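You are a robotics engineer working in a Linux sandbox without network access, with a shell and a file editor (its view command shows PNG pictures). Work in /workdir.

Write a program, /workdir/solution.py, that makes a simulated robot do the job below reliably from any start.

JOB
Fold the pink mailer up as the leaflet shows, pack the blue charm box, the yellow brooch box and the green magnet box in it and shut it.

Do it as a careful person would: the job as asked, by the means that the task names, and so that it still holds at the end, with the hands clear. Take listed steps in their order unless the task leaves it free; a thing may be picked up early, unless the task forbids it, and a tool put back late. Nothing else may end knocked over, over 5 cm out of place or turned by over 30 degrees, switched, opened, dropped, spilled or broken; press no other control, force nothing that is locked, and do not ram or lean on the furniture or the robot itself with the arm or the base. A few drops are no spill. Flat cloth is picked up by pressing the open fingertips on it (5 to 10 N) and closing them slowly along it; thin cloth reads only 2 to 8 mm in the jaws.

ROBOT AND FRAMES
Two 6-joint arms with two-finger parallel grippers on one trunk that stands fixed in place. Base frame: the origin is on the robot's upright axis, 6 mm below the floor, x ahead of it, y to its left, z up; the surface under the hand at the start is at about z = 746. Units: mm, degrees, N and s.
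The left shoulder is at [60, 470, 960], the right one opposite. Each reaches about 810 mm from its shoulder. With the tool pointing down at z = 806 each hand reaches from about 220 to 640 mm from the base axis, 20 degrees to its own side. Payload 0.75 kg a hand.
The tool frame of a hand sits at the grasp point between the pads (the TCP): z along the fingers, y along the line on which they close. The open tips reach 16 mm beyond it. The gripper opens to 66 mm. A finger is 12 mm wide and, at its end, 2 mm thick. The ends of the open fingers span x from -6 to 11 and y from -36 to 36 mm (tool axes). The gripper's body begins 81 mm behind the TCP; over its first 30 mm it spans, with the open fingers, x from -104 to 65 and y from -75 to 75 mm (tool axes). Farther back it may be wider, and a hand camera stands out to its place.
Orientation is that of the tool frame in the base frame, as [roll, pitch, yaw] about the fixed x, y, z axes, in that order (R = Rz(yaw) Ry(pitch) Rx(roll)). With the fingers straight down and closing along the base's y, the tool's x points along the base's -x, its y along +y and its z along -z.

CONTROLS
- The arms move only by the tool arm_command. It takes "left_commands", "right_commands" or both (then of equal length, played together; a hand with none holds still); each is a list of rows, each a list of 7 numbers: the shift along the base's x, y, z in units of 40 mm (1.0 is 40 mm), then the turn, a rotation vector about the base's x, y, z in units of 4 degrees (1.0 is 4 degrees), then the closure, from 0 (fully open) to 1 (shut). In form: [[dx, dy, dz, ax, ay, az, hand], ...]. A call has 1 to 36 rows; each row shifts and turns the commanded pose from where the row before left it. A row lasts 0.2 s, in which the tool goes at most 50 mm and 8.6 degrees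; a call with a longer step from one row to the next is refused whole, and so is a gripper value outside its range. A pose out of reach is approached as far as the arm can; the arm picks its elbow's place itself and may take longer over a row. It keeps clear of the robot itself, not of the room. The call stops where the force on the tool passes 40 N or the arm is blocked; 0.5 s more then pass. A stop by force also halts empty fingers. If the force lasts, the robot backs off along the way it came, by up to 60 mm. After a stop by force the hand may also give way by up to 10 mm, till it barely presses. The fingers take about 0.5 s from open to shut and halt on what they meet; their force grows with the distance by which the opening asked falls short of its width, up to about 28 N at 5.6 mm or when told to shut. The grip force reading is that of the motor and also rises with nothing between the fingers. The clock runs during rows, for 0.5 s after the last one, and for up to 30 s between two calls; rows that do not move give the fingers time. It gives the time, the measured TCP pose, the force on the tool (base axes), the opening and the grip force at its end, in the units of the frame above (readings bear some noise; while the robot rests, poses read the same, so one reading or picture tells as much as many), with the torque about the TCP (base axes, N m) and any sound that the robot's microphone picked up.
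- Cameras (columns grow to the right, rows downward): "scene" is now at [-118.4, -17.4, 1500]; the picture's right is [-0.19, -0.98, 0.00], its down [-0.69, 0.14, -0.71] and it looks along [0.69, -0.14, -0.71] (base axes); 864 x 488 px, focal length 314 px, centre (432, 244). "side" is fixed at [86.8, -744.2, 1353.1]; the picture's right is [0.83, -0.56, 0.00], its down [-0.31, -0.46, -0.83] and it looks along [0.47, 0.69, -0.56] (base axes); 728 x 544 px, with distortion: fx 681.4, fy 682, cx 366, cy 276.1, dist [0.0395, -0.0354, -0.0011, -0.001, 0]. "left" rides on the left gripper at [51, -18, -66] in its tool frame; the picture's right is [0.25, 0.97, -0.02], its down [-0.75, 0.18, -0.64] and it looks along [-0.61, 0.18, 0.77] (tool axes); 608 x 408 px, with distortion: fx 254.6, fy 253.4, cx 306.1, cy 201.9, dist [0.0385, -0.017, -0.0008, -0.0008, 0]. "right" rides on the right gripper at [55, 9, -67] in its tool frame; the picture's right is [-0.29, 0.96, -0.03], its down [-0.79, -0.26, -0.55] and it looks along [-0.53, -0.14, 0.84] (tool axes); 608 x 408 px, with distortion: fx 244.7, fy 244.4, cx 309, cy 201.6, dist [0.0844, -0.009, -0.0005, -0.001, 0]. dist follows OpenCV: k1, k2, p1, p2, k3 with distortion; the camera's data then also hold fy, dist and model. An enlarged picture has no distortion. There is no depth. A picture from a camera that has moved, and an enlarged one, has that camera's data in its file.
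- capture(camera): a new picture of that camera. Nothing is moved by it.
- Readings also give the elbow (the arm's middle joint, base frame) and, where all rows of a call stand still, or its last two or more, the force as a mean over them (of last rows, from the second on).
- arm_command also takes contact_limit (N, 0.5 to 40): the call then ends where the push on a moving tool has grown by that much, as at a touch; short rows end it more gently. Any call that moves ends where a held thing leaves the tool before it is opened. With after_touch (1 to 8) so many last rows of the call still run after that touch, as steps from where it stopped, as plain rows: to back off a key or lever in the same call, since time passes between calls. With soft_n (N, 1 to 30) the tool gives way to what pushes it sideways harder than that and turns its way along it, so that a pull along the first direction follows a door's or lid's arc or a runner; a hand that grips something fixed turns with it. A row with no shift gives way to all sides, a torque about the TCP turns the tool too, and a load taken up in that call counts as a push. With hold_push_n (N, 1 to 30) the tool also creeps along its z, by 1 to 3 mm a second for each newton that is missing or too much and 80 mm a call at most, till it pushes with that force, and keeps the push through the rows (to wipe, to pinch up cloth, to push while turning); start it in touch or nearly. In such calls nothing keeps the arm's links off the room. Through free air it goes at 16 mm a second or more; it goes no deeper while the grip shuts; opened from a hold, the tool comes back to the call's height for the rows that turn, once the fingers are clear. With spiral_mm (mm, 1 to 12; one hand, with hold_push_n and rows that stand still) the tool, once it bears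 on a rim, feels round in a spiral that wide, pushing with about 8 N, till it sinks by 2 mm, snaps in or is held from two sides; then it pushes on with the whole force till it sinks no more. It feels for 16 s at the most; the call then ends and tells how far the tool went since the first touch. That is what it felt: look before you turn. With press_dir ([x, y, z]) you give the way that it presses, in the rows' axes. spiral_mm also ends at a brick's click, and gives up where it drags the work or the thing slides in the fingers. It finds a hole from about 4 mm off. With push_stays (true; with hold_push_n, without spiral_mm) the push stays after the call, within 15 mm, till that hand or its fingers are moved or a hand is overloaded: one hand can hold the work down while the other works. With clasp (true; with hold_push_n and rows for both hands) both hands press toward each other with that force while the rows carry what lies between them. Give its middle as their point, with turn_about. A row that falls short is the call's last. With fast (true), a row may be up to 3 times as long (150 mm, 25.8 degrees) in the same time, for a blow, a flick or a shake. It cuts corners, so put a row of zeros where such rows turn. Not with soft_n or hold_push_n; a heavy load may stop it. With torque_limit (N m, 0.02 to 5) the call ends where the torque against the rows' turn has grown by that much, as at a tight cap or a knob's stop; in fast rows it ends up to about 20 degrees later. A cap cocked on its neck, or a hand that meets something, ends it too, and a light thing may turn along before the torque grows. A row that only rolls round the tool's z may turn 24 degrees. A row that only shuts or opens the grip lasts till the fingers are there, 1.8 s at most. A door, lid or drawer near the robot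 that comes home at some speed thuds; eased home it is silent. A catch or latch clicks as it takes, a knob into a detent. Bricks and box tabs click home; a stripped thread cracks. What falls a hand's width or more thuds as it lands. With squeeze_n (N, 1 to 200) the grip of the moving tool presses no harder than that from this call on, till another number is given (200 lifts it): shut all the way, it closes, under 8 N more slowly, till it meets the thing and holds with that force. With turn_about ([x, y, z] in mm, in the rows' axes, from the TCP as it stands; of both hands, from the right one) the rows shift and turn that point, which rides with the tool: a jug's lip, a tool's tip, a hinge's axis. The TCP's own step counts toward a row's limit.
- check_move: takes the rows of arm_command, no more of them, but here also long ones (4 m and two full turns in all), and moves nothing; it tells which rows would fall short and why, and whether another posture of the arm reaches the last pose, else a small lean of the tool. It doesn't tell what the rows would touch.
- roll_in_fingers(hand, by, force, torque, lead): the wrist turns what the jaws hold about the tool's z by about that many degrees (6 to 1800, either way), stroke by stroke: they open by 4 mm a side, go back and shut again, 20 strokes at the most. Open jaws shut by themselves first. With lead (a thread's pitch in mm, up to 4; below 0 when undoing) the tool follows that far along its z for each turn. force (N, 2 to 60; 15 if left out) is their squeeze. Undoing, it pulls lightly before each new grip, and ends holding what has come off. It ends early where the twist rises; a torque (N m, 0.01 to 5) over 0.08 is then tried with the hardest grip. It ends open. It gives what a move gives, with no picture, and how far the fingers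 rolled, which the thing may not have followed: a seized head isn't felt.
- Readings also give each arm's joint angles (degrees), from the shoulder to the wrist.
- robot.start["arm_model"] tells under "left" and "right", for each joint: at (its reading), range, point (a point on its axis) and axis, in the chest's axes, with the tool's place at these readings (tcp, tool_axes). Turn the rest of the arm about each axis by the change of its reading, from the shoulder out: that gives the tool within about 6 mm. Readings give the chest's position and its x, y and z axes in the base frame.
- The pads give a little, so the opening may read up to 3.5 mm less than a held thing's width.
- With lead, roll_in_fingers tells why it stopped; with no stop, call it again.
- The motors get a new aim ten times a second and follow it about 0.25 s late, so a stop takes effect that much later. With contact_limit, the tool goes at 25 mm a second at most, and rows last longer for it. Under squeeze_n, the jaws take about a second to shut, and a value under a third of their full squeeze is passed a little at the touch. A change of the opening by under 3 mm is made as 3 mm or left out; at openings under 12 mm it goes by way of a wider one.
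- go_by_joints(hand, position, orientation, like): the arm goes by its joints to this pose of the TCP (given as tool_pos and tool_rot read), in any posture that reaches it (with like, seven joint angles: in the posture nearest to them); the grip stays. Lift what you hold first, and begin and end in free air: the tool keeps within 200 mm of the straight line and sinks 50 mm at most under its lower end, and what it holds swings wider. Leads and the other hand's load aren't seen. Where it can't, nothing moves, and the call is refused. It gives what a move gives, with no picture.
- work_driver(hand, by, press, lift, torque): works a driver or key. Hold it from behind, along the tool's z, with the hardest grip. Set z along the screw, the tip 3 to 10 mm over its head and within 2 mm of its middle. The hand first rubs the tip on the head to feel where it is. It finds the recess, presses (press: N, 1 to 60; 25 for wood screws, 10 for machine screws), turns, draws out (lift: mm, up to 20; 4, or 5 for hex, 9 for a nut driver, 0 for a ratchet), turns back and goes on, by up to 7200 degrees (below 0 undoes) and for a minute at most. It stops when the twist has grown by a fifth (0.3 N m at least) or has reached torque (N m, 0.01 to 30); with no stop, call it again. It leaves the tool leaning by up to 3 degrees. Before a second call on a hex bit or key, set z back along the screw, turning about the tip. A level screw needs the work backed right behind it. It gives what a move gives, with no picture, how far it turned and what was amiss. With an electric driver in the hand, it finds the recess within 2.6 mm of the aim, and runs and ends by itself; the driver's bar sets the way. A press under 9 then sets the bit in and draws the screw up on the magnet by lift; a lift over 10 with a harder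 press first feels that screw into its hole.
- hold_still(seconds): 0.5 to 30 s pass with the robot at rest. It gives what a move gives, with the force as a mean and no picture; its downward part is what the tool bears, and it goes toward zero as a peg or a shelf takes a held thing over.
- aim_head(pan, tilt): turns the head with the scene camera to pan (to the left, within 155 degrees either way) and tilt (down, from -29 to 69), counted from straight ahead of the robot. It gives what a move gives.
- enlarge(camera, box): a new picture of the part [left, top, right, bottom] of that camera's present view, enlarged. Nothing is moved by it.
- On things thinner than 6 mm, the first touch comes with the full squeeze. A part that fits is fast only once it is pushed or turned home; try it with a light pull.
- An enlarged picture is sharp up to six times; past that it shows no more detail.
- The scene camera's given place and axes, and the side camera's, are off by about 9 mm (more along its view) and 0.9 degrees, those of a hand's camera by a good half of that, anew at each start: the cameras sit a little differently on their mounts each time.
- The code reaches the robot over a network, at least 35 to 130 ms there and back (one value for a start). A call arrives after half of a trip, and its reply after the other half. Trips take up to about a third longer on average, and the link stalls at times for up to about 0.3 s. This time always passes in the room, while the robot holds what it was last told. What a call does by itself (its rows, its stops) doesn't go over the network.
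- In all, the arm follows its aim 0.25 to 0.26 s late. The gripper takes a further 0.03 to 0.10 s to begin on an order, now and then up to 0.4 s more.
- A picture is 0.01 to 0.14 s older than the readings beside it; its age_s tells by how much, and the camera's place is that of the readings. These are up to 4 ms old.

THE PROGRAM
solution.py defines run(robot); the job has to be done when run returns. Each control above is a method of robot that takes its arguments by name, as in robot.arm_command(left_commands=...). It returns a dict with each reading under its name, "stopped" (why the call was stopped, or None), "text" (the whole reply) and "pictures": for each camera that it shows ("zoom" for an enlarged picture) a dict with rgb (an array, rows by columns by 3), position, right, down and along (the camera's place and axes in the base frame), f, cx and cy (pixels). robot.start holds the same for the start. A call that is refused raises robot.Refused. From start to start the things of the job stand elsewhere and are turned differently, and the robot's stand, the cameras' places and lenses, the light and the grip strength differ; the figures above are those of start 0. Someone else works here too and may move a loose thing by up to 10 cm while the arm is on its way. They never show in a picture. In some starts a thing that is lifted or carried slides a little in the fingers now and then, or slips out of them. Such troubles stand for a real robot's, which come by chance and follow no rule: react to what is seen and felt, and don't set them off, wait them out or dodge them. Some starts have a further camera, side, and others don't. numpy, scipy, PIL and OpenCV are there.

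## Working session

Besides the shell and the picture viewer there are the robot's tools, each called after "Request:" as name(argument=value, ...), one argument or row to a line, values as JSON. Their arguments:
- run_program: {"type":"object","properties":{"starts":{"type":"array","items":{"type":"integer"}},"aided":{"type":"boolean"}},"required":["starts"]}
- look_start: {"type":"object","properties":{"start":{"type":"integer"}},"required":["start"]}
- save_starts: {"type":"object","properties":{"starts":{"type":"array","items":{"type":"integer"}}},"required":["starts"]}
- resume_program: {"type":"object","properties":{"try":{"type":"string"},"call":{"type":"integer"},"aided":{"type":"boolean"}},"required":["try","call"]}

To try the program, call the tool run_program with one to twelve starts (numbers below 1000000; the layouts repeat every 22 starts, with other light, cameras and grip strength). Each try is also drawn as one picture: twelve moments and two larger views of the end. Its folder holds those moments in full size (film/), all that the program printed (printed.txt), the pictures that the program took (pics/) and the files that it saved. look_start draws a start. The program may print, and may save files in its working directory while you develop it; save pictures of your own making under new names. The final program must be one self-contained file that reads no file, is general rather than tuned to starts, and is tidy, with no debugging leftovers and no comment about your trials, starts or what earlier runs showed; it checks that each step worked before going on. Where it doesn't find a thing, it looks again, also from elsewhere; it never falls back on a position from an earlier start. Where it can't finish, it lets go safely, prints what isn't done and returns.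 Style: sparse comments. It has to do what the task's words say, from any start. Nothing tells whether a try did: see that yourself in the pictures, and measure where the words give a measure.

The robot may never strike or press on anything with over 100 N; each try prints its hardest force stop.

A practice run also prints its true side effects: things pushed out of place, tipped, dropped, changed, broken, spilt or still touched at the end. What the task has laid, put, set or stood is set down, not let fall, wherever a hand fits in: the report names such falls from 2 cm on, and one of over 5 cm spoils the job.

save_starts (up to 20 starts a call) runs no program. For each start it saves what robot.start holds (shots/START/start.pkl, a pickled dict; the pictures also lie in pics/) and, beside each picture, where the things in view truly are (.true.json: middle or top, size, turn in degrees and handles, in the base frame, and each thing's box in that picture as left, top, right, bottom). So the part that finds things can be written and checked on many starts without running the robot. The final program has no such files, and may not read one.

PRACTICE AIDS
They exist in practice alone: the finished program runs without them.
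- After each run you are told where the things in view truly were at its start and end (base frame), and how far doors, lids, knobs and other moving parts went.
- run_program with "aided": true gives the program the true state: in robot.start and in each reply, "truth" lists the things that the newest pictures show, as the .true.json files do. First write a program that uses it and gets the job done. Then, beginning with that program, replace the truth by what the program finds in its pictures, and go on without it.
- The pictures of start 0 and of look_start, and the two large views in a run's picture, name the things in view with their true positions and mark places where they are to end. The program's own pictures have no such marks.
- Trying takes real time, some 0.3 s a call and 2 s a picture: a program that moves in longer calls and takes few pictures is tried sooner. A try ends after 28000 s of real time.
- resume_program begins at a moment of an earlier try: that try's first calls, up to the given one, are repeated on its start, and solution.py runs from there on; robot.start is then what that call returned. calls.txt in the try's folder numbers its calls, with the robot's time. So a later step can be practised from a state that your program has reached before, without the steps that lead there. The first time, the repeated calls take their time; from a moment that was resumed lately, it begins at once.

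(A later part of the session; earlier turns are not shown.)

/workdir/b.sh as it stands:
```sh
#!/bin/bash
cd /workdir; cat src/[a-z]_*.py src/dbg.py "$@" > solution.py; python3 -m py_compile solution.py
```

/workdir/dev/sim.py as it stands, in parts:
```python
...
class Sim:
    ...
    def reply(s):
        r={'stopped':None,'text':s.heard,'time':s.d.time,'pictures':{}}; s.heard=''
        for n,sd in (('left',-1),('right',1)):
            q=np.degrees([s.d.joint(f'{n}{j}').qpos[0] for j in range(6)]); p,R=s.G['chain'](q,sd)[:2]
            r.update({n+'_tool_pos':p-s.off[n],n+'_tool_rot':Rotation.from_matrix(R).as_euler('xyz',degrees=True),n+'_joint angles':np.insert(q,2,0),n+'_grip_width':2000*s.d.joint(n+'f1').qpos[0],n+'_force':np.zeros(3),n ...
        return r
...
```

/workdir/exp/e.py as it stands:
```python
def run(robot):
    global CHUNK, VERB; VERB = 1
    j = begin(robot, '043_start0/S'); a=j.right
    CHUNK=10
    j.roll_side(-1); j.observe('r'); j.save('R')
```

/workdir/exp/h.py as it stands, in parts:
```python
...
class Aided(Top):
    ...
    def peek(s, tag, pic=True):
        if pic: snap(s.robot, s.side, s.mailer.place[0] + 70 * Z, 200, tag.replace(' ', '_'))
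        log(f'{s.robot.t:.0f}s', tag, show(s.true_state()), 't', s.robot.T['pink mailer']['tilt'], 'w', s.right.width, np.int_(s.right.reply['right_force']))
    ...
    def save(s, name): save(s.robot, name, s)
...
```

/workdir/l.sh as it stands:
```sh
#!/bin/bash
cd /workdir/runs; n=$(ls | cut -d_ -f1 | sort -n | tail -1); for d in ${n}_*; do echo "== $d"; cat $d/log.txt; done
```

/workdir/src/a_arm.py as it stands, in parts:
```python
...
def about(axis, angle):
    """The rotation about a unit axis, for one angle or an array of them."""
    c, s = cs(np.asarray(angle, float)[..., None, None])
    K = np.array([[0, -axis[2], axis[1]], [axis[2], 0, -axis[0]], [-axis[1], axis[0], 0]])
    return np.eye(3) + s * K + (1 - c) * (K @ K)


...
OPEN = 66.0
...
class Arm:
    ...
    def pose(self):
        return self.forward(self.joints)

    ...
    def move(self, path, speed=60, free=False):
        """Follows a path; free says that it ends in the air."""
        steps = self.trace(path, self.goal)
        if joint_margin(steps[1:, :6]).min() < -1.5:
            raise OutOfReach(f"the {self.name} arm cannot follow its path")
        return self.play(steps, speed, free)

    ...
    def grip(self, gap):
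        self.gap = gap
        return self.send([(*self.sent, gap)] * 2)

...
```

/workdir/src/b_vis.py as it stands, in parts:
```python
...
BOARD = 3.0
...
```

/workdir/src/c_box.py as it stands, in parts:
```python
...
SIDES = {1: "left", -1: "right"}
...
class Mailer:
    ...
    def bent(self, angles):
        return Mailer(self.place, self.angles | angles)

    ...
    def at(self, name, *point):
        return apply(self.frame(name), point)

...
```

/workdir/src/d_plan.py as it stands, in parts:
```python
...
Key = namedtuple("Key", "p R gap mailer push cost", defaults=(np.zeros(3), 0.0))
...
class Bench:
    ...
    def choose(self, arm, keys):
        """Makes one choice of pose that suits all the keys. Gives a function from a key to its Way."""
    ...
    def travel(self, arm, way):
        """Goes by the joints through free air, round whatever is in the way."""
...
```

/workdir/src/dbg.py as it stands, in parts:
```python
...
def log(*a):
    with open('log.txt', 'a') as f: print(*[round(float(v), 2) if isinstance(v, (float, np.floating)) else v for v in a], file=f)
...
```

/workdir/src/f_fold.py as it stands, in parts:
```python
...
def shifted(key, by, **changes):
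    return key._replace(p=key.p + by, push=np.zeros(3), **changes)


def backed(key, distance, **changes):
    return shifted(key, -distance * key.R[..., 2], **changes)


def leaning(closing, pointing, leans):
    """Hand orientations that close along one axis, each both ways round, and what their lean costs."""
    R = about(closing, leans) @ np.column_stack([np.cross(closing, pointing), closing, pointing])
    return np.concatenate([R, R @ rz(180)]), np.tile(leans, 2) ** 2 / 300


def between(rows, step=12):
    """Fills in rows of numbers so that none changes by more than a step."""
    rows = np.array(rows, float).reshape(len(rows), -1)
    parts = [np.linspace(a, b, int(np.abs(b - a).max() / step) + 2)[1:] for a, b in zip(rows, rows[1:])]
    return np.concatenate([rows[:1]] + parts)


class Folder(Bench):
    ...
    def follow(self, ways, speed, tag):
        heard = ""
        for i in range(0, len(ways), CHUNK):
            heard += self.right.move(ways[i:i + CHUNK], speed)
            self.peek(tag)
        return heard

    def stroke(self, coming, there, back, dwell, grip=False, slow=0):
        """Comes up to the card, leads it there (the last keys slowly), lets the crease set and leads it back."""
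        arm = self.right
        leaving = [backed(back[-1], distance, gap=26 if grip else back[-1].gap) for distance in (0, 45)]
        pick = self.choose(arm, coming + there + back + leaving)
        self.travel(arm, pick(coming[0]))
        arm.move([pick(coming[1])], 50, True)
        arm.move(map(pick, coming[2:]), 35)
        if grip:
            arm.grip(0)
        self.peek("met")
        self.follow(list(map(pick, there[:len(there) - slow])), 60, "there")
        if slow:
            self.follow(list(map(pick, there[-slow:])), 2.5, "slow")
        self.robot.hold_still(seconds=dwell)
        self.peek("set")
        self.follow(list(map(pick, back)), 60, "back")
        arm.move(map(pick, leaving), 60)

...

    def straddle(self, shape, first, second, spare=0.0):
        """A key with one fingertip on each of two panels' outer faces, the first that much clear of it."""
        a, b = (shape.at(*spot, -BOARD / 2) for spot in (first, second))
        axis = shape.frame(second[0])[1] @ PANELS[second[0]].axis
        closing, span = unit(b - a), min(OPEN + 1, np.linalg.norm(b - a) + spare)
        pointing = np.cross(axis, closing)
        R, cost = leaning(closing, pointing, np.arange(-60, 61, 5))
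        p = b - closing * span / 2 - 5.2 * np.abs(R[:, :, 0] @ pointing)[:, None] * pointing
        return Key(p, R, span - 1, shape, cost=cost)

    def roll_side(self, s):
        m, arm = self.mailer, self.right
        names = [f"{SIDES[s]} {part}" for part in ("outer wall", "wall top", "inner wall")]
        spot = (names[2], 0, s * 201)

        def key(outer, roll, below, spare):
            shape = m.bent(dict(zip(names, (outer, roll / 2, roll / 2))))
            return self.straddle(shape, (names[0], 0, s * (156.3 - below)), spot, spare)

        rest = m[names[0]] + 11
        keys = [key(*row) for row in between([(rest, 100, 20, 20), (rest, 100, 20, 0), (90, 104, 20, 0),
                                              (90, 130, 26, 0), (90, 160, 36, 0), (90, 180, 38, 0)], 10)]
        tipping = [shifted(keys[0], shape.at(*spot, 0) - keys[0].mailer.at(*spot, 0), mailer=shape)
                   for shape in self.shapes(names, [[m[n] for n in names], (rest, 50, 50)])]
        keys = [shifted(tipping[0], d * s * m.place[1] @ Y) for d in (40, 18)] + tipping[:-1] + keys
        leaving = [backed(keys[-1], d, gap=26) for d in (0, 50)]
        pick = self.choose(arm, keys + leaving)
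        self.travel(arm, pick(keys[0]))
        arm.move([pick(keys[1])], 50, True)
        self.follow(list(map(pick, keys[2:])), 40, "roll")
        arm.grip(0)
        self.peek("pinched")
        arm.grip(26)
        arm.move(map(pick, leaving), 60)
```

Request:
resume_program(
  try="043_start0",
  call=210,
  aided=true,
)

```text
start 0: the program ran to its end; ended at 506 s after 15 calls; force stops 0; side effects: mailer right inner is still touched; mailer left inner is still touched; picture: runs/044_start0/film.png
truly, at the start (base frame, mm): pink mailer middle [407.0, -212.0, 747.0], turned -87.0 degrees; blue charm box middle [514.0, 93.0, 759.0], turned -51.0 degrees; pink mailer inside top [411.0, -212.0, 749.0], turned -87.0 degrees; yellow brooch box middle [340.0, 71.0, 759.0], turned -22.0 degrees; green magnet box middle [420.0, 90.0, 759.0], turned 131.0 degrees; white order tray middle [423.0, 79.0, 752.0], turned -85.0 degrees; pink mailer left inner wall middle [397.0, -18.0, 747.0], turned to 0.0 degrees (shut 90.0, open 0.0); pink mailer left wall top middle [398.0, -52.0, 747.0], turned to 0.0 degrees (shut 90.0, open 0.0); pink mailer left outer wall middle [400.0, -87.0, 747.0], turned to -0.0 degrees (shut 90.0, open 0.0); pink mailer left front ear middle [314.0, -102.0, 747.0], turned to -0.0 degrees (shut 90.0, open 0.0); pink mailer front wall middle [320.0, -217.0, 747.0], turned to 0.0 degrees (shut 90.0, open 0.0); pink mailer left back ear middle [487.0, -92.0, 747.0], turned to 0.0 degrees (shut 90.0, open 0.0); apple doll arm middle [542.0, 261.0, 767.0], turned -87.0 degrees; pink mailer right front ear middle [327.0, -332.0, 747.0], turned to -0.0 degrees (shut 90.0, open 0.0); pink mailer right outer wall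 middle [414.0, -337.0, 747.0], turned to -0.0 degrees (shut 90.0, open 0.0); pink mailer back wall middle [495.0, -207.0, 747.0], turned to -0.0 degrees (shut 90.0, open 0.0)
truly, at the end (base frame, mm): pink mailer middle [405.0, -211.0, 774.0], turned -88.0 degrees; blue charm box middle [514.0, 93.0, 759.0], turned -51.0 degrees; pink mailer inside top [409.0, -211.0, 775.0], turned -88.0 degrees; yellow brooch box middle [340.0, 71.0, 759.0], turned -22.0 degrees; green magnet box middle [420.0, 90.0, 759.0], turned 131.0 degrees; pink mailer right outer wall middle [409.0, -298.0, 821.0], turned to 89.6 degrees (shut 90.0, open 0.0); pink mailer right inner wall middle [409.0, -287.0, 823.0], turned to 110.3 degrees (shut 90.0, open 0.0); pink mailer left inner wall middle [397.0, -20.0, 747.0], turned to 5.2 degrees (shut 90.0, open 0.0); pink mailer right wall top middle [409.0, -290.0, 853.0], turned to 61.1 degrees (shut 90.0, open 0.0); pink mailer right front ear middle [378.0, -297.0, 818.0], turned to 89.5 degrees (shut 90.0, open 0.0); pink mailer left wall top middle [399.0, -54.0, 748.0], turned to 4.3 degrees (shut 90.0, open 0.0); pink mailer right back ear middle [440.0, -294.0, 819.0], turned to 89.5 degrees (shut 90.0, open 0.0); pink mailer left outer wall middle [400.0, -88.0, 753.0], turned to 0.2 degrees (shut 90.0, open 0.0); pink mailer left front ear middle [332.0, -100.0, 785.0], turned to -31.3 degrees (shut 90.0, open 0.0); pink mailer left back ear middle [473.0, -96.0, 785.0], turned to -41.2 degrees (shut 90.0, open 0.0); white order tray middle [423.0, 79.0, 752.0], turned -85.0 degrees
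truly, parts that move: pink mailer left inner wall turns from 90 (shut) to 0 (open) degrees: 0 at the start, 0 to 5.2 on the way, 5.2 at the end; pink mailer left wall top turns from 90 (shut) to 0 (open) degrees: 0 at the start, -0.5 to 4.3 on the way, 4.3 at the end; pink mailer left outer wall turns from 90 (shut) to 0 (open) degrees: -0 at the start, -0.2 to 4 on the way, 0.2 at the end; pink mailer left front ear turns from 90 (shut) to 0 (open) degrees: -0 at the start, -31.3 to -0 on the way, -31.3 at the end; pink mailer front wall turns from 90 (shut) to 0 (open) degrees: 0 at the start, 0 to 92.4 on the way, 91.2 at the end; pink mailer left back ear turns from 90 (shut) to 0 (open) degrees: 0 at the start, -41.2 to 0 on the way, -41.2 at the end; pink mailer right front ear turns from 90 (shut) to 0 (open) degrees: -0 at the start, -0 to 102.9 on the way, 89.5 at the end; pink mailer right outer wall turns from 90 (shut) to 0 (open) degrees: -0 at the start, -0 to 90.8 on the way, 89.6 at the end
```

```bash
cd /workdir && ./l.sh
```

```text
== 044_start0
   plan r 55@-99 55@-99 55@-99 31@-107 13@-136 11@-148 10@-170 10@-170
493s roll (406,-215) y3 F=92 B=91 lid=-31 Lfe=-31 Lbe=-41 Rfe=103 Rbe=104 Ro=91 Rt=28 Ri=24 Rw=19 t 1 w 46.2 [  4 -12  -1]
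   ! 5 ['stopped in row 21 (right hand): the held thing left the tool; the commanded pose is now the measured one']
499s roll (407,-215) y3 F=91 B=90 lid=-31 Lfe=-31 Lbe=-41 Rfe=90 Rbe=91 Ro=89 Rt=68 Ri=93 Rw=19 t 0 w 21.6 [5 0 7]
501s roll (406,-215) y3 F=91 B=91 lid=-31 Lfe=-31 Lbe=-41 Rfe=90 Rbe=90 Ro=90 Rt=69 Ri=108 Rw=19 t 0 w 10.5 [-3  0  6]
502s pinched (406,-215) y3 F=91 B=91 lid=-31 Lfe=-31 Lbe=-41 Rfe=90 Rbe=90 Ro=90 Rt=70 Ri=110 Rw=19 t 0 w 8.4 [-2  0 10]
505s r (403,-214) y2 F=91 B=90 lid=-31 Lfe=-31 Lbe=-41 Lt=4 Li=5 Rfe=90 Rbe=90 Ro=90 Rt=61 Ri=110 Rw=19 t 10 w 27.1 [ 3  4 -8]
CHECKPOINT R 044_start0 call 225 t 505.4 real 79
```

```bash
cd /workdir && python3 - <<'E'
p='src/f_fold.py'; s=open(p).read()
old=s[s.index('''        arm.grip(0)
        self.peek("pinched")'''):]
new='''        arm.squeeze = 6
        arm.grip(0)
        self.peek("pinched")
        self.save('P')
        for push in (5, 10, 15, 20, 25):
            arm.move([pick(keys[-1]._replace(gap=0, push=-push * Z))])
            self.peek("pushed"); log(arm.pose[0], arm.reply['right_finger_force'])
        arm.move([pick(keys[-1]._replace(gap=0))])
        arm.squeeze = 200
        arm.grip(26)
        self.peek("open")
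        arm.move(map(pick, leaving), 60)


'''
s=s.replace(old,new)
open(p,'w').write(s)
E
./b.sh exp/h.py exp/e.py
```

```text
(no output)
```

Request:
resume_program(
  try="043_start0",
  call=210,
  aided=true,
)

```text
start 0: the program ran to its end; ended at 517 s after 27 calls; force stops 0; side effects: mailer right side is still touched; mailer right inner is still touched; mailer left inner is still touched; picture: runs/045_start0/film.png
truly, at the start (base frame, mm): pink mailer middle [407.0, -212.0, 747.0], turned -87.0 degrees; blue charm box middle [514.0, 93.0, 759.0], turned -51.0 degrees; pink mailer inside top [411.0, -212.0, 749.0], turned -87.0 degrees; yellow brooch box middle [340.0, 71.0, 759.0], turned -22.0 degrees; green magnet box middle [420.0, 90.0, 759.0], turned 131.0 degrees; white order tray middle [423.0, 79.0, 752.0], turned -85.0 degrees; pink mailer left inner wall middle [397.0, -18.0, 747.0], turned to 0.0 degrees (shut 90.0, open 0.0); pink mailer left wall top middle [398.0, -52.0, 747.0], turned to 0.0 degrees (shut 90.0, open 0.0); pink mailer left outer wall middle [400.0, -87.0, 747.0], turned to -0.0 degrees (shut 90.0, open 0.0); pink mailer left front ear middle [314.0, -102.0, 747.0], turned to -0.0 degrees (shut 90.0, open 0.0); pink mailer front wall middle [320.0, -217.0, 747.0], turned to 0.0 degrees (shut 90.0, open 0.0); pink mailer left back ear middle [487.0, -92.0, 747.0], turned to 0.0 degrees (shut 90.0, open 0.0); apple doll arm middle [542.0, 261.0, 767.0], turned -87.0 degrees; pink mailer right front ear middle [327.0, -332.0, 747.0], turned to -0.0 degrees (shut 90.0, open 0.0); pink mailer right outer wall middle [414.0, -337.0, 747.0], turned to -0.0 degrees (shut 90.0, open 0.0);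 pink mailer back wall middle [495.0, -207.0, 747.0], turned to -0.0 degrees (shut 90.0, open 0.0)
truly, at the end (base frame, mm): pink mailer middle [407.0, -222.0, 757.0], turned -87.0 degrees; blue charm box middle [514.0, 93.0, 759.0], turned -51.0 degrees; pink mailer inside top [411.0, -222.0, 758.0], turned -87.0 degrees; yellow brooch box middle [340.0, 71.0, 759.0], turned -22.0 degrees; green magnet box middle [420.0, 90.0, 759.0], turned 131.0 degrees; pink mailer right wall top middle [412.0, -313.0, 827.0], turned to 76.2 degrees (shut 90.0, open 0.0); pink mailer left inner wall middle [396.0, -28.0, 747.0], turned to 1.2 degrees (shut 90.0, open 0.0); pink mailer right inner wall middle [411.0, -284.0, 811.0], turned to 49.1 degrees (shut 90.0, open 0.0); pink mailer right outer wall middle [412.0, -316.0, 795.0], turned to 84.8 degrees (shut 90.0, open 0.0); pink mailer left wall top middle [398.0, -63.0, 747.0], turned to 1.4 degrees (shut 90.0, open 0.0); pink mailer right front ear middle [381.0, -311.0, 793.0], turned to 89.3 degrees (shut 90.0, open 0.0); pink mailer right back ear middle [443.0, -308.0, 793.0], turned to 89.5 degrees (shut 90.0, open 0.0); pink mailer left outer wall middle [400.0, -97.0, 749.0], turned to 1.4 degrees (shut 90.0, open 0.0); pink mailer right lid wing middle [492.0, -313.0, 878.0], turned to 19.0 degrees (shut 90.0, open 0.0); pink mailer front wall middle [351.0, -223.0, 788.0], turned to 91.2 degrees (shut 90.0, open 0.0); white order tray middle [423.0, 79.0, 752.0], turned -85.0 degrees
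truly, parts that move: pink mailer left inner wall turns from 90 (shut) to 0 (open) degrees: 0 at the start, 0 to 1.2 on the way, 1.2 at the end; pink mailer left wall top turns from 90 (shut) to 0 (open) degrees: 0 at the start, -0.5 to 1.4 on the way, 1.4 at the end; pink mailer left outer wall turns from 90 (shut) to 0 (open) degrees: -0 at the start, -0 to 1.4 on the way, 1.4 at the end; pink mailer left front ear turns from 90 (shut) to 0 (open) degrees: -0 at the start, -31.3 to -0 on the way, -31.3 at the end; pink mailer front wall turns from 90 (shut) to 0 (open) degrees: 0 at the start, 0 to 91.2 on the way, 91.2 at the end; pink mailer left back ear turns from 90 (shut) to 0 (open) degrees: 0 at the start, -41.2 to 0 on the way, -41.2 at the end; pink mailer right front ear turns from 90 (shut) to 0 (open) degrees: -0 at the start, -0 to 102.5 on the way, 89.3 at the end; pink mailer right outer wall turns from 90 (shut) to 0 (open) degrees: -0 at the start, -0 to 90.8 on the way, 84.8 at the end
```

```bash
cd /workdir && ./l.sh | sed 's/F=9.*Lbe=-41//'
```

```text
== 045_start0
   plan r 55@-99 55@-99 55@-99 31@-107 13@-136 11@-148 10@-170 10@-170
493s roll (406,-215) y3  Rfe=102 Rbe=103 Ro=91 Rt=27 Ri=24 Rw=19 t 1 w 46.2 [  4 -12  -2]
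   ! 5 ['stopped in row 21 (right hand): the held thing left the tool; the commanded pose is now the measured one']
499s roll (407,-215) y3  Rfe=90 Rbe=90 Ro=89 Rt=98 Ri=63 Rw=19 t 0 w 21.6 [5 3 6]
501s roll (407,-215) y3  Rfe=90 Rbe=90 Ro=89 Rt=98 Ri=64 Rw=19 t 0 w 20.2 [-3  3  8]
502s pinched (407,-215) y3  Rfe=90 Rbe=90 Ro=89 Rt=97 Ri=64 Rw=19 t 0 w 20.6 [-4  4 11]
CHECKPOINT P 045_start0 call 221 t 502.0 real 31
504s pushed (407,-216) y3  Rfe=90 Rbe=90 Ro=89 Rt=97 Ri=64 Rw=19 t 0 w 20.6 [ 2  7 15]
[ 409.8 -300.    29.8] 6.9
505s pushed (407,-216) y3  Rfe=90 Rbe=90 Ro=89 Rt=97 Ri=64 Rw=19 t 0 w 20.6 [ 1  4 16]
[ 409.8 -300.1   29.7] 6.8
507s pushed (407,-216) y3  Rfe=90 Rbe=90 Ro=89 Rt=97 Ri=64 Rw=19 t 0 w 20.6 [ 1  6 20]
[ 409.7 -300.    29.5] 7.4
509s pushed (406,-216) y3  Rfe=90 Rbe=90 Ro=89 Rt=97 Ri=65 Rw=19 t 0 w 21.8 [ 6  8 22]
[ 407.8 -300.4   26.3] 7.6
510s pushed (402,-223) y3  Rfe=90 Rbe=90 Ro=89 Rt=97 Ri=65 Rw=19 t 0 w 25.2 [ 3  5 18]
[ 399.9 -305.4   16.7] 6.6
515s open (410,-225) y5  Rfe=90 Rbe=90 Ro=89 Rt=94 Ri=63 Rw=19 t 0 w 26.2 [0 0 0]
517s r (405,-225) y3  Rfe=89 Rbe=90 Ro=85 Rt=76 Ri=49 Rw=19 t 4 w 26.0 [ 0  0 -6]
CHECKPOINT R 045_start0 call 237 t 517.2 real 61
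```

```bash
cd /workdir && python3 - <<'E'
p='src/f_fold.py'; s=open(p).read()
old=s[s.index('''    def straddle('''):]
new='''    def roll_side(self, s):
        """One finger tips the inner wall over the ears; both then pinch it and draw its tabs down into the slots."""
        m, arm = self.mailer, self.right
        names = [f"{SIDES[s]} {part}" for part in ("outer wall", "wall top", "inner wall")]
        out = s * m.place[1] @ Y
        R, cost = leaning(out, -Z, np.arange(-30, 31, 5))

        def key(outer, top, inner, along, tilt):
            shape, T = m.bent(dict(zip(names, (outer, top, inner)))), about(np.cross(Z, out), tilt)
            tip = shape.at(names[2], 0, s * (163.2 + along), -BOARD / 2)
            gap = min(OPEN, (m.at("bottom", 0, s * 95, 0) - tip) @ out + 4 * tilt)
            return Key(tip + T @ out * gap / 2, T @ R, gap, shape, cost=3 * cost)

        keys = [key(*row) for row in between([
            (*(m[n] for n in names), 46, 55), (90, 4, 24, 46, 45), (90, 24, 40, 46, 28), (90, 36, 60, 46, 10),
            (90, 42, 83, 44, 0), (90, 50, 100, 39, 0), (90, 70, 110, 34, 0)], 10)]
        keys = [shifted(keys[0], d * out) for d in (40, 18)] + keys
        leaving = [backed(keys[-1], d, gap=40) for d in (0, 50)]
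        pick = self.choose(arm, keys + leaving)
        self.travel(arm, pick(keys[0]))
        arm.move([pick(keys[1])], 50, True)
        self.follow(list(map(pick, keys[2:-7])), 40, "roll")
        self.follow(list(map(pick, keys[-7:])), 20, "roll")
        arm.squeeze = 6
        arm.grip(0)
        self.peek("pinched")
        self.save('P')
        for push in (5, 10, 15, 20):
            arm.move([pick(keys[-1]._replace(gap=0, push=-push * Z))])
            self.peek("pushed"); log(arm.pose[0], arm.reply['right_finger_force'])
        arm.move([pick(keys[-1]._replace(gap=0))])
        arm.squeeze = 200
        arm.grip(40)
        self.peek("open")
        arm.move(map(pick, leaving), 60)


'''
s=s.replace(old,new)
open(p,'w').write(s)
E
./b.sh exp/h.py exp/e.py
```

```text
(no output)
```

Request:
resume_program(
  try="043_start0",
  call=210,
  aided=true,
)

```text
start 0: the program ran to its end; ended at 514 s after 24 calls; force stops 0; side effects: mailer right inner is still touched; mailer left inner is still touched; picture: runs/046_start0/film.png
truly, at the start (base frame, mm): pink mailer middle [407.0, -212.0, 747.0], turned -87.0 degrees; blue charm box middle [514.0, 93.0, 759.0], turned -51.0 degrees; pink mailer inside top [411.0, -212.0, 749.0], turned -87.0 degrees; yellow brooch box middle [340.0, 71.0, 759.0], turned -22.0 degrees; green magnet box middle [420.0, 90.0, 759.0], turned 131.0 degrees; white order tray middle [423.0, 79.0, 752.0], turned -85.0 degrees; pink mailer left inner wall middle [397.0, -18.0, 747.0], turned to 0.0 degrees (shut 90.0, open 0.0); pink mailer left wall top middle [398.0, -52.0, 747.0], turned to 0.0 degrees (shut 90.0, open 0.0); pink mailer left outer wall middle [400.0, -87.0, 747.0],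 turned to -0.0 degrees (shut 90.0, open 0.0); pink mailer left front ear middle [314.0, -102.0, 747.0], turned to -0.0 degrees (shut 90.0, open 0.0); pink mailer front wall middle [320.0, -217.0, 747.0], turned to 0.0 degrees (shut 90.0, open 0.0); pink mailer left back ear middle [487.0, -92.0, 747.0], turned to 0.0 degrees (shut 90.0, open 0.0); apple doll arm middle [542.0, 261.0, 767.0], turned -87.0 degrees; pink mailer right front ear middle [327.0, -332.0, 747.0], turned to -0.0 degrees (shut 90.0, open 0.0); pink mailer right outer wall middle [414.0, -337.0, 747.0], turned to -0.0 degrees (shut 90.0, open 0.0); pink mailer back wall middle [495.0, -207.0, 747.0], turned to -0.0 degrees (shut 90.0, open 0.0)
truly, at the end (base frame, mm): pink mailer middle [412.0, -213.0, 747.0], turned -86.0 degrees; blue charm box middle [514.0, 93.0, 759.0], turned -51.0 degrees; pink mailer inside top [416.0, -212.0, 749.0], turned -86.0 degrees; yellow brooch box middle [340.0, 71.0, 759.0], turned -22.0 degrees; green magnet box middle [420.0, 90.0, 759.0], turned 131.0 degrees; pink mailer left inner wall middle [398.0, -19.0, 747.0], turned to 0.5 degrees (shut 90.0, open 0.0); pink mailer right inner wall middle [419.0, -309.0, 815.0], turned to 75.6 degrees (shut 90.0, open 0.0); pink mailer left wall top middle [400.0, -53.0, 747.0], turned to -0.4 degrees (shut 90.0, open 0.0); pink mailer right wall top middle [421.0, -339.0, 804.0], turned to 31.8 degrees (shut 90.0, open 0.0); pink mailer left outer wall middle [403.0, -88.0, 747.0], turned to -0.1 degrees (shut 90.0, open 0.0); pink mailer right front ear middle [387.0, -305.0, 777.0], turned to 88.3 degrees (shut 90.0, open 0.0); pink mailer right outer wall middle [420.0, -323.0, 774.0], turned to 57.7 degrees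 (shut 90.0, open 0.0); pink mailer right back ear middle [449.0, -300.0, 777.0], turned to 89.6 degrees (shut 90.0, open 0.0); pink mailer right lid wing middle [496.0, -311.0, 862.0], turned to 19.0 degrees (shut 90.0, open 0.0); pink mailer left front ear middle [335.0, -106.0, 778.0], turned to -31.3 degrees (shut 90.0, open 0.0); white order tray middle [423.0, 79.0, 752.0], turned -85.0 degrees
truly, parts that move: pink mailer left inner wall turns from 90 (shut) to 0 (open) degrees: 0 at the start, 0 to 1.3 on the way, 0.5 at the end; pink mailer left wall top turns from 90 (shut) to 0 (open) degrees: 0 at the start, -0.5 to 1 on the way, -0.4 at the end; pink mailer left outer wall turns from 90 (shut) to 0 (open) degrees: -0 at the start, -0.2 to -0 on the way, -0.1 at the end; pink mailer left front ear turns from 90 (shut) to 0 (open) degrees: -0 at the start, -31.3 to -0 on the way, -31.3 at the end; pink mailer front wall turns from 90 (shut) to 0 (open) degrees: 0 at the start, 0 to 91.4 on the way, 91.4 at the end; pink mailer left back ear turns from 90 (shut) to 0 (open) degrees: 0 at the start, -41.2 to 0 on the way, -41.2 at the end; pink mailer right front ear turns from 90 (shut) to 0 (open) degrees: -0 at the start, -0 to 90.2 on the way, 88.3 at the end; pink mailer right outer wall turns from 90 (shut) to 0 (open) degrees: -0 at the start, -0 to 90.5 on the way, 57.7 at the end
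```

```bash
cd /workdir && ./l.sh | sed 's/F=9.*Lbe=-41//'
```

```text
== 046_start0
   plan r 56@-99 54@-99 46@-101 24@-112 11@-159 10@-177 10@-177
494s roll (405,-216) y3  Rfe=90 Rbe=91 Ro=90 Rt=19 Ri=58 Rw=19 t 0 w 65.7 [-6 -3  0]
497s roll (405,-216) y3  Rfe=90 Rbe=91 Ro=90 Rt=19 Ri=85 Rw=19 t 0 w 65.7 [-8 -4  2]
500s roll (405,-216) y3  Rfe=90 Rbe=90 Ro=90 Rt=34 Ri=131 Rw=19 t 0 w 14.1 [4 4 2]
502s pinched (405,-216) y3  Rfe=90 Rbe=90 Ro=90 Rt=36 Ri=130 Rw=19 t 0 w 14.3 [5 5 0]
CHECKPOINT P 046_start0 call 220 t 501.5 real 25
503s pushed (405,-216) y3  Rfe=90 Rbe=90 Ro=90 Rt=41 Ri=128 Rw=19 t 0 w 13.9 [ 2  3 11]
[ 411.5 -302.6   36. ] 5.1
505s pushed (405,-216) y3  Rfe=90 Rbe=90 Ro=90 Rt=46 Ri=126 Rw=19 t 0 w 13.2 [5 3 8]
[ 408.4 -303.2   29.2] 4.2
506s pushed (405,-216) y3  Rfe=90 Rbe=90 Ro=90 Rt=52 Ri=124 Rw=19 t 0 w 11.1 [7 7 6]
[ 402.3 -304.5   24.2] 3.4
508s pushed (405,-216) y3  Rfe=90 Rbe=90 Ro=90 Rt=58 Ri=121 Rw=19 t 0 w 9.4 [5 7 8]
[ 398.7 -305.8   19.2] 4.1
512s open (410,-216) y4  Rfe=89 Rbe=90 Ro=88 Rt=42 Ri=110 Rw=19 t 0 w 40.1 [-3  0 -4]
514s r (410,-216) y4  Rfe=88 Rbe=90 Ro=58 Rt=32 Ri=76 Rw=19 t 0 w 40.1 [-1  0 -6]
CHECKPOINT R 046_start0 call 234 t 514.0 real 48
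```

```bash
cd /workdir && python3 - <<'E'
p='src/f_fold.py'; s=open(p).read()
old=s[s.index('''            (*(m[n] for n in names), 46, 55)'''):s.index("        keys = [shifted(keys[0], d * out)")]
new='''            (*(m[n] for n in names), 32, 55), (90, 4, 24, 32, 45), (90, 30, 30, 34, 28), (90, 60, 36, 41, 10),
            (90, 95, 45, 50, -6), (90, 85, 75, 43, -6), (90, 70, 110, 42, -3)], 10)]
'''
s=s.replace(old,new).replace("@ out + 4 * tilt)","@ out + 2 * max(0, tilt + 3))").replace("keys[2:-7]","keys[2:-8]").replace("keys[-7:]","keys[-8:]")
old=s[s.index('''        arm.squeeze = 6'''):s.index("        arm.move([pick(keys[-1]._replace(gap=0))])")]
new='''        arm.grip(0)
        self.peek("pinched")
        self.save('P')
        if arm.width > 13:
            arm.move([pick(key(90, 70, 110, 42, 8)._replace(gap=0))]); self.peek("rocked")
            arm.move([pick(keys[-1]._replace(gap=0))]); self.peek("rocked")
        for arm.squeeze, down, push in ((6, 2, 6), (6, 5, 10), (9, 8, 15), (12, 9, 20)):
            arm.move([pick(shifted(keys[-1], -down * Z)._replace(gap=0, push=-push * Z))], 10)
            self.peek("pushed"); log(arm.pose[0], arm.reply['right_finger_force'])
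'''
s=s.replace(old,new)
open(p,'w').write(s)
E
sed -i 's/CHUNK=10/CHUNK=8/' exp/e.py; ./b.sh exp/h.py exp/e.py
```

```text
(no output)
```

Request:
resume_program(
  try="043_start0",
  call=210,
  aided=true,
)

```text
start 0: the program ran to its end; ended at 516 s after 26 calls; force stops 0; side effects: mailer left inner is still touched; picture: runs/047_start0/film.png
truly, at the start (base frame, mm): pink mailer middle [407.0, -212.0, 747.0], turned -87.0 degrees; blue charm box middle [514.0, 93.0, 759.0], turned -51.0 degrees; pink mailer inside top [411.0, -212.0, 749.0], turned -87.0 degrees; yellow brooch box middle [340.0, 71.0, 759.0], turned -22.0 degrees; green magnet box middle [420.0, 90.0, 759.0], turned 131.0 degrees; white order tray middle [423.0, 79.0, 752.0], turned -85.0 degrees; pink mailer left inner wall middle [397.0, -18.0, 747.0], turned to 0.0 degrees (shut 90.0, open 0.0); pink mailer left wall top middle [398.0, -52.0, 747.0], turned to 0.0 degrees (shut 90.0, open 0.0); pink mailer left outer wall middle [400.0, -87.0, 747.0], turned to -0.0 degrees (shut 90.0, open 0.0); pink mailer left front ear middle [314.0, -102.0, 747.0], turned to -0.0 degrees (shut 90.0, open 0.0); pink mailer front wall middle [320.0, -217.0, 747.0], turned to 0.0 degrees (shut 90.0, open 0.0); pink mailer left back ear middle [487.0, -92.0, 747.0], turned to 0.0 degrees (shut 90.0, open 0.0); apple doll arm middle [542.0, 261.0, 767.0], turned -87.0 degrees; pink mailer right front ear middle [327.0, -332.0, 747.0], turned to -0.0 degrees (shut 90.0, open 0.0); pink mailer right outer wall middle [414.0, -337.0, 747.0], turned to -0.0 degrees (shut 90.0, open 0.0); pink mailer back wall middle [495.0, -207.0, 747.0], turned to -0.0 degrees (shut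 90.0, open 0.0)
truly, at the end (base frame, mm): pink mailer middle [407.0, -213.0, 747.0], turned -87.0 degrees; blue charm box middle [514.0, 93.0, 759.0], turned -51.0 degrees; pink mailer inside top [411.0, -212.0, 749.0], turned -87.0 degrees; yellow brooch box middle [340.0, 71.0, 759.0], turned -22.0 degrees; green magnet box middle [420.0, 90.0, 759.0], turned 131.0 degrees; pink mailer left inner wall middle [397.0, -19.0, 747.0], turned to 0.5 degrees (shut 90.0, open 0.0); pink mailer right wall top middle [412.0, -303.0, 811.0], turned to 79.7 degrees (shut 90.0, open 0.0); pink mailer left wall top middle [399.0, -53.0, 747.0], turned to -0.3 degrees (shut 90.0, open 0.0); pink mailer right inner wall middle [412.0, -299.0, 781.0], turned to 99.5 degrees (shut 90.0, open 0.0); pink mailer right outer wall middle [412.0, -306.0, 779.0], turned to 89.7 degrees (shut 90.0, open 0.0); pink mailer right front ear middle [381.0, -304.0, 777.0], turned to 89.5 degrees (shut 90.0, open 0.0); pink mailer left outer wall middle [401.0, -88.0, 747.0], turned to -0.2 degrees (shut 90.0, open 0.0); pink mailer right back ear middle [443.0, -301.0, 777.0], turned to 89.5 degrees (shut 90.0, open 0.0); pink mailer right lid wing middle [490.0, -313.0, 862.0], turned to 19.0 degrees (shut 90.0, open 0.0); pink mailer left front ear middle [333.0, -105.0, 778.0], turned to -31.3 degrees (shut 90.0, open 0.0); white order tray middle [423.0, 79.0, 752.0], turned -85.0 degrees
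truly, parts that move: pink mailer left inner wall turns from 90 (shut) to 0 (open) degrees: 0 at the start, 0 to 0.9 on the way, 0.5 at the end; pink mailer left wall top turns from 90 (shut) to 0 (open) degrees: 0 at the start, -0.5 to 0.7 on the way, -0.3 at the end; pink mailer left outer wall turns from 90 (shut) to 0 (open) degrees: -0 at the start, -0.2 to 1.3 on the way, -0.2 at the end; pink mailer left front ear turns from 90 (shut) to 0 (open) degrees: -0 at the start, -31.3 to -0 on the way, -31.3 at the end; pink mailer front wall turns from 90 (shut) to 0 (open) degrees: 0 at the start, 0 to 91.3 on the way, 91.1 at the end; pink mailer left back ear turns from 90 (shut) to 0 (open) degrees: 0 at the start, -41.2 to 0 on the way, -41.2 at the end; pink mailer right front ear turns from 90 (shut) to 0 (open) degrees: -0 at the start, -0 to 90.2 on the way, 89.5 at the end; pink mailer right outer wall turns from 90 (shut) to 0 (open) degrees: -0 at the start, -0 to 90.4 on the way, 89.7 at the end
```

```bash
cd /workdir && ./l.sh | sed 's/F=9.*Lbe=-41//'
```

```text
== 047_start0
   plan r 56@-99 52@-100 35@-105 14@-132 12@152 12@152 11@156 10@166
493s roll (405,-216) y3  Rfe=90 Rbe=91 Ro=90 Rt=12 Ri=38 Rw=19 t 0 w 65.5 [-1 -3 -4]
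497s roll (405,-216) y3  Rfe=89 Rbe=91 Ro=88 Rt=77 Ri=52 Rw=19 t 0 w 50.0 [-7 -5  2]
499s roll (405,-216) y3  Rfe=90 Rbe=91 Ro=90 Rt=87 Ri=52 Rw=19 t 0 w 44.1 [-7 -6  3]
502s roll (405,-216) y3  Rfe=90 Rbe=91 Ro=90 Rt=69 Ri=105 Rw=19 t 0 w 12.6 [3 3 0]
503s pinched (405,-216) y3  Rfe=90 Rbe=90 Ro=90 Rt=69 Ri=111 Rw=19 t 0 w 8.4 [1 0 1]
CHECKPOINT P 047_start0 call 222 t 502.7 real 29
   ! 13 ['heard: click, click']
504s pushed (405,-216) y3  Rfe=90 Rbe=90 Ro=90 Rt=80 Ri=100 Rw=19 t 0 w 9.4 [ 7  3 11]
[ 410.7 -305.2   25.4] 5.8
506s pushed (405,-216) y3  Rfe=90 Rbe=90 Ro=90 Rt=80 Ri=100 Rw=19 t 0 w 9.7 [ 7  3 10]
[ 408.2 -305.5   17.9] 5.7
508s pushed (405,-216) y3  Rfe=90 Rbe=90 Ro=90 Rt=80 Ri=100 Rw=19 t 0 w 9.4 [ 1  1 11]
[ 406.3 -305.6   13.4] 8.2
509s pushed (405,-216) y3  Rfe=90 Rbe=90 Ro=90 Rt=80 Ri=100 Rw=19 t 0 w 9.0 [ 7  4 18]
[ 405.6 -305.4   11.5] 9.9
514s open (405,-216) y3  Rfe=90 Rbe=90 Ro=90 Rt=80 Ri=100 Rw=19 t 0 w 39.9 [-2  0 -6]
516s r (405,-216) y3  Rfe=90 Rbe=90 Ro=90 Rt=80 Ri=100 Rw=19 t 0 w 39.9 [ 0  0 -5]
CHECKPOINT R 047_start0 call 236 t 515.9 real 52
```

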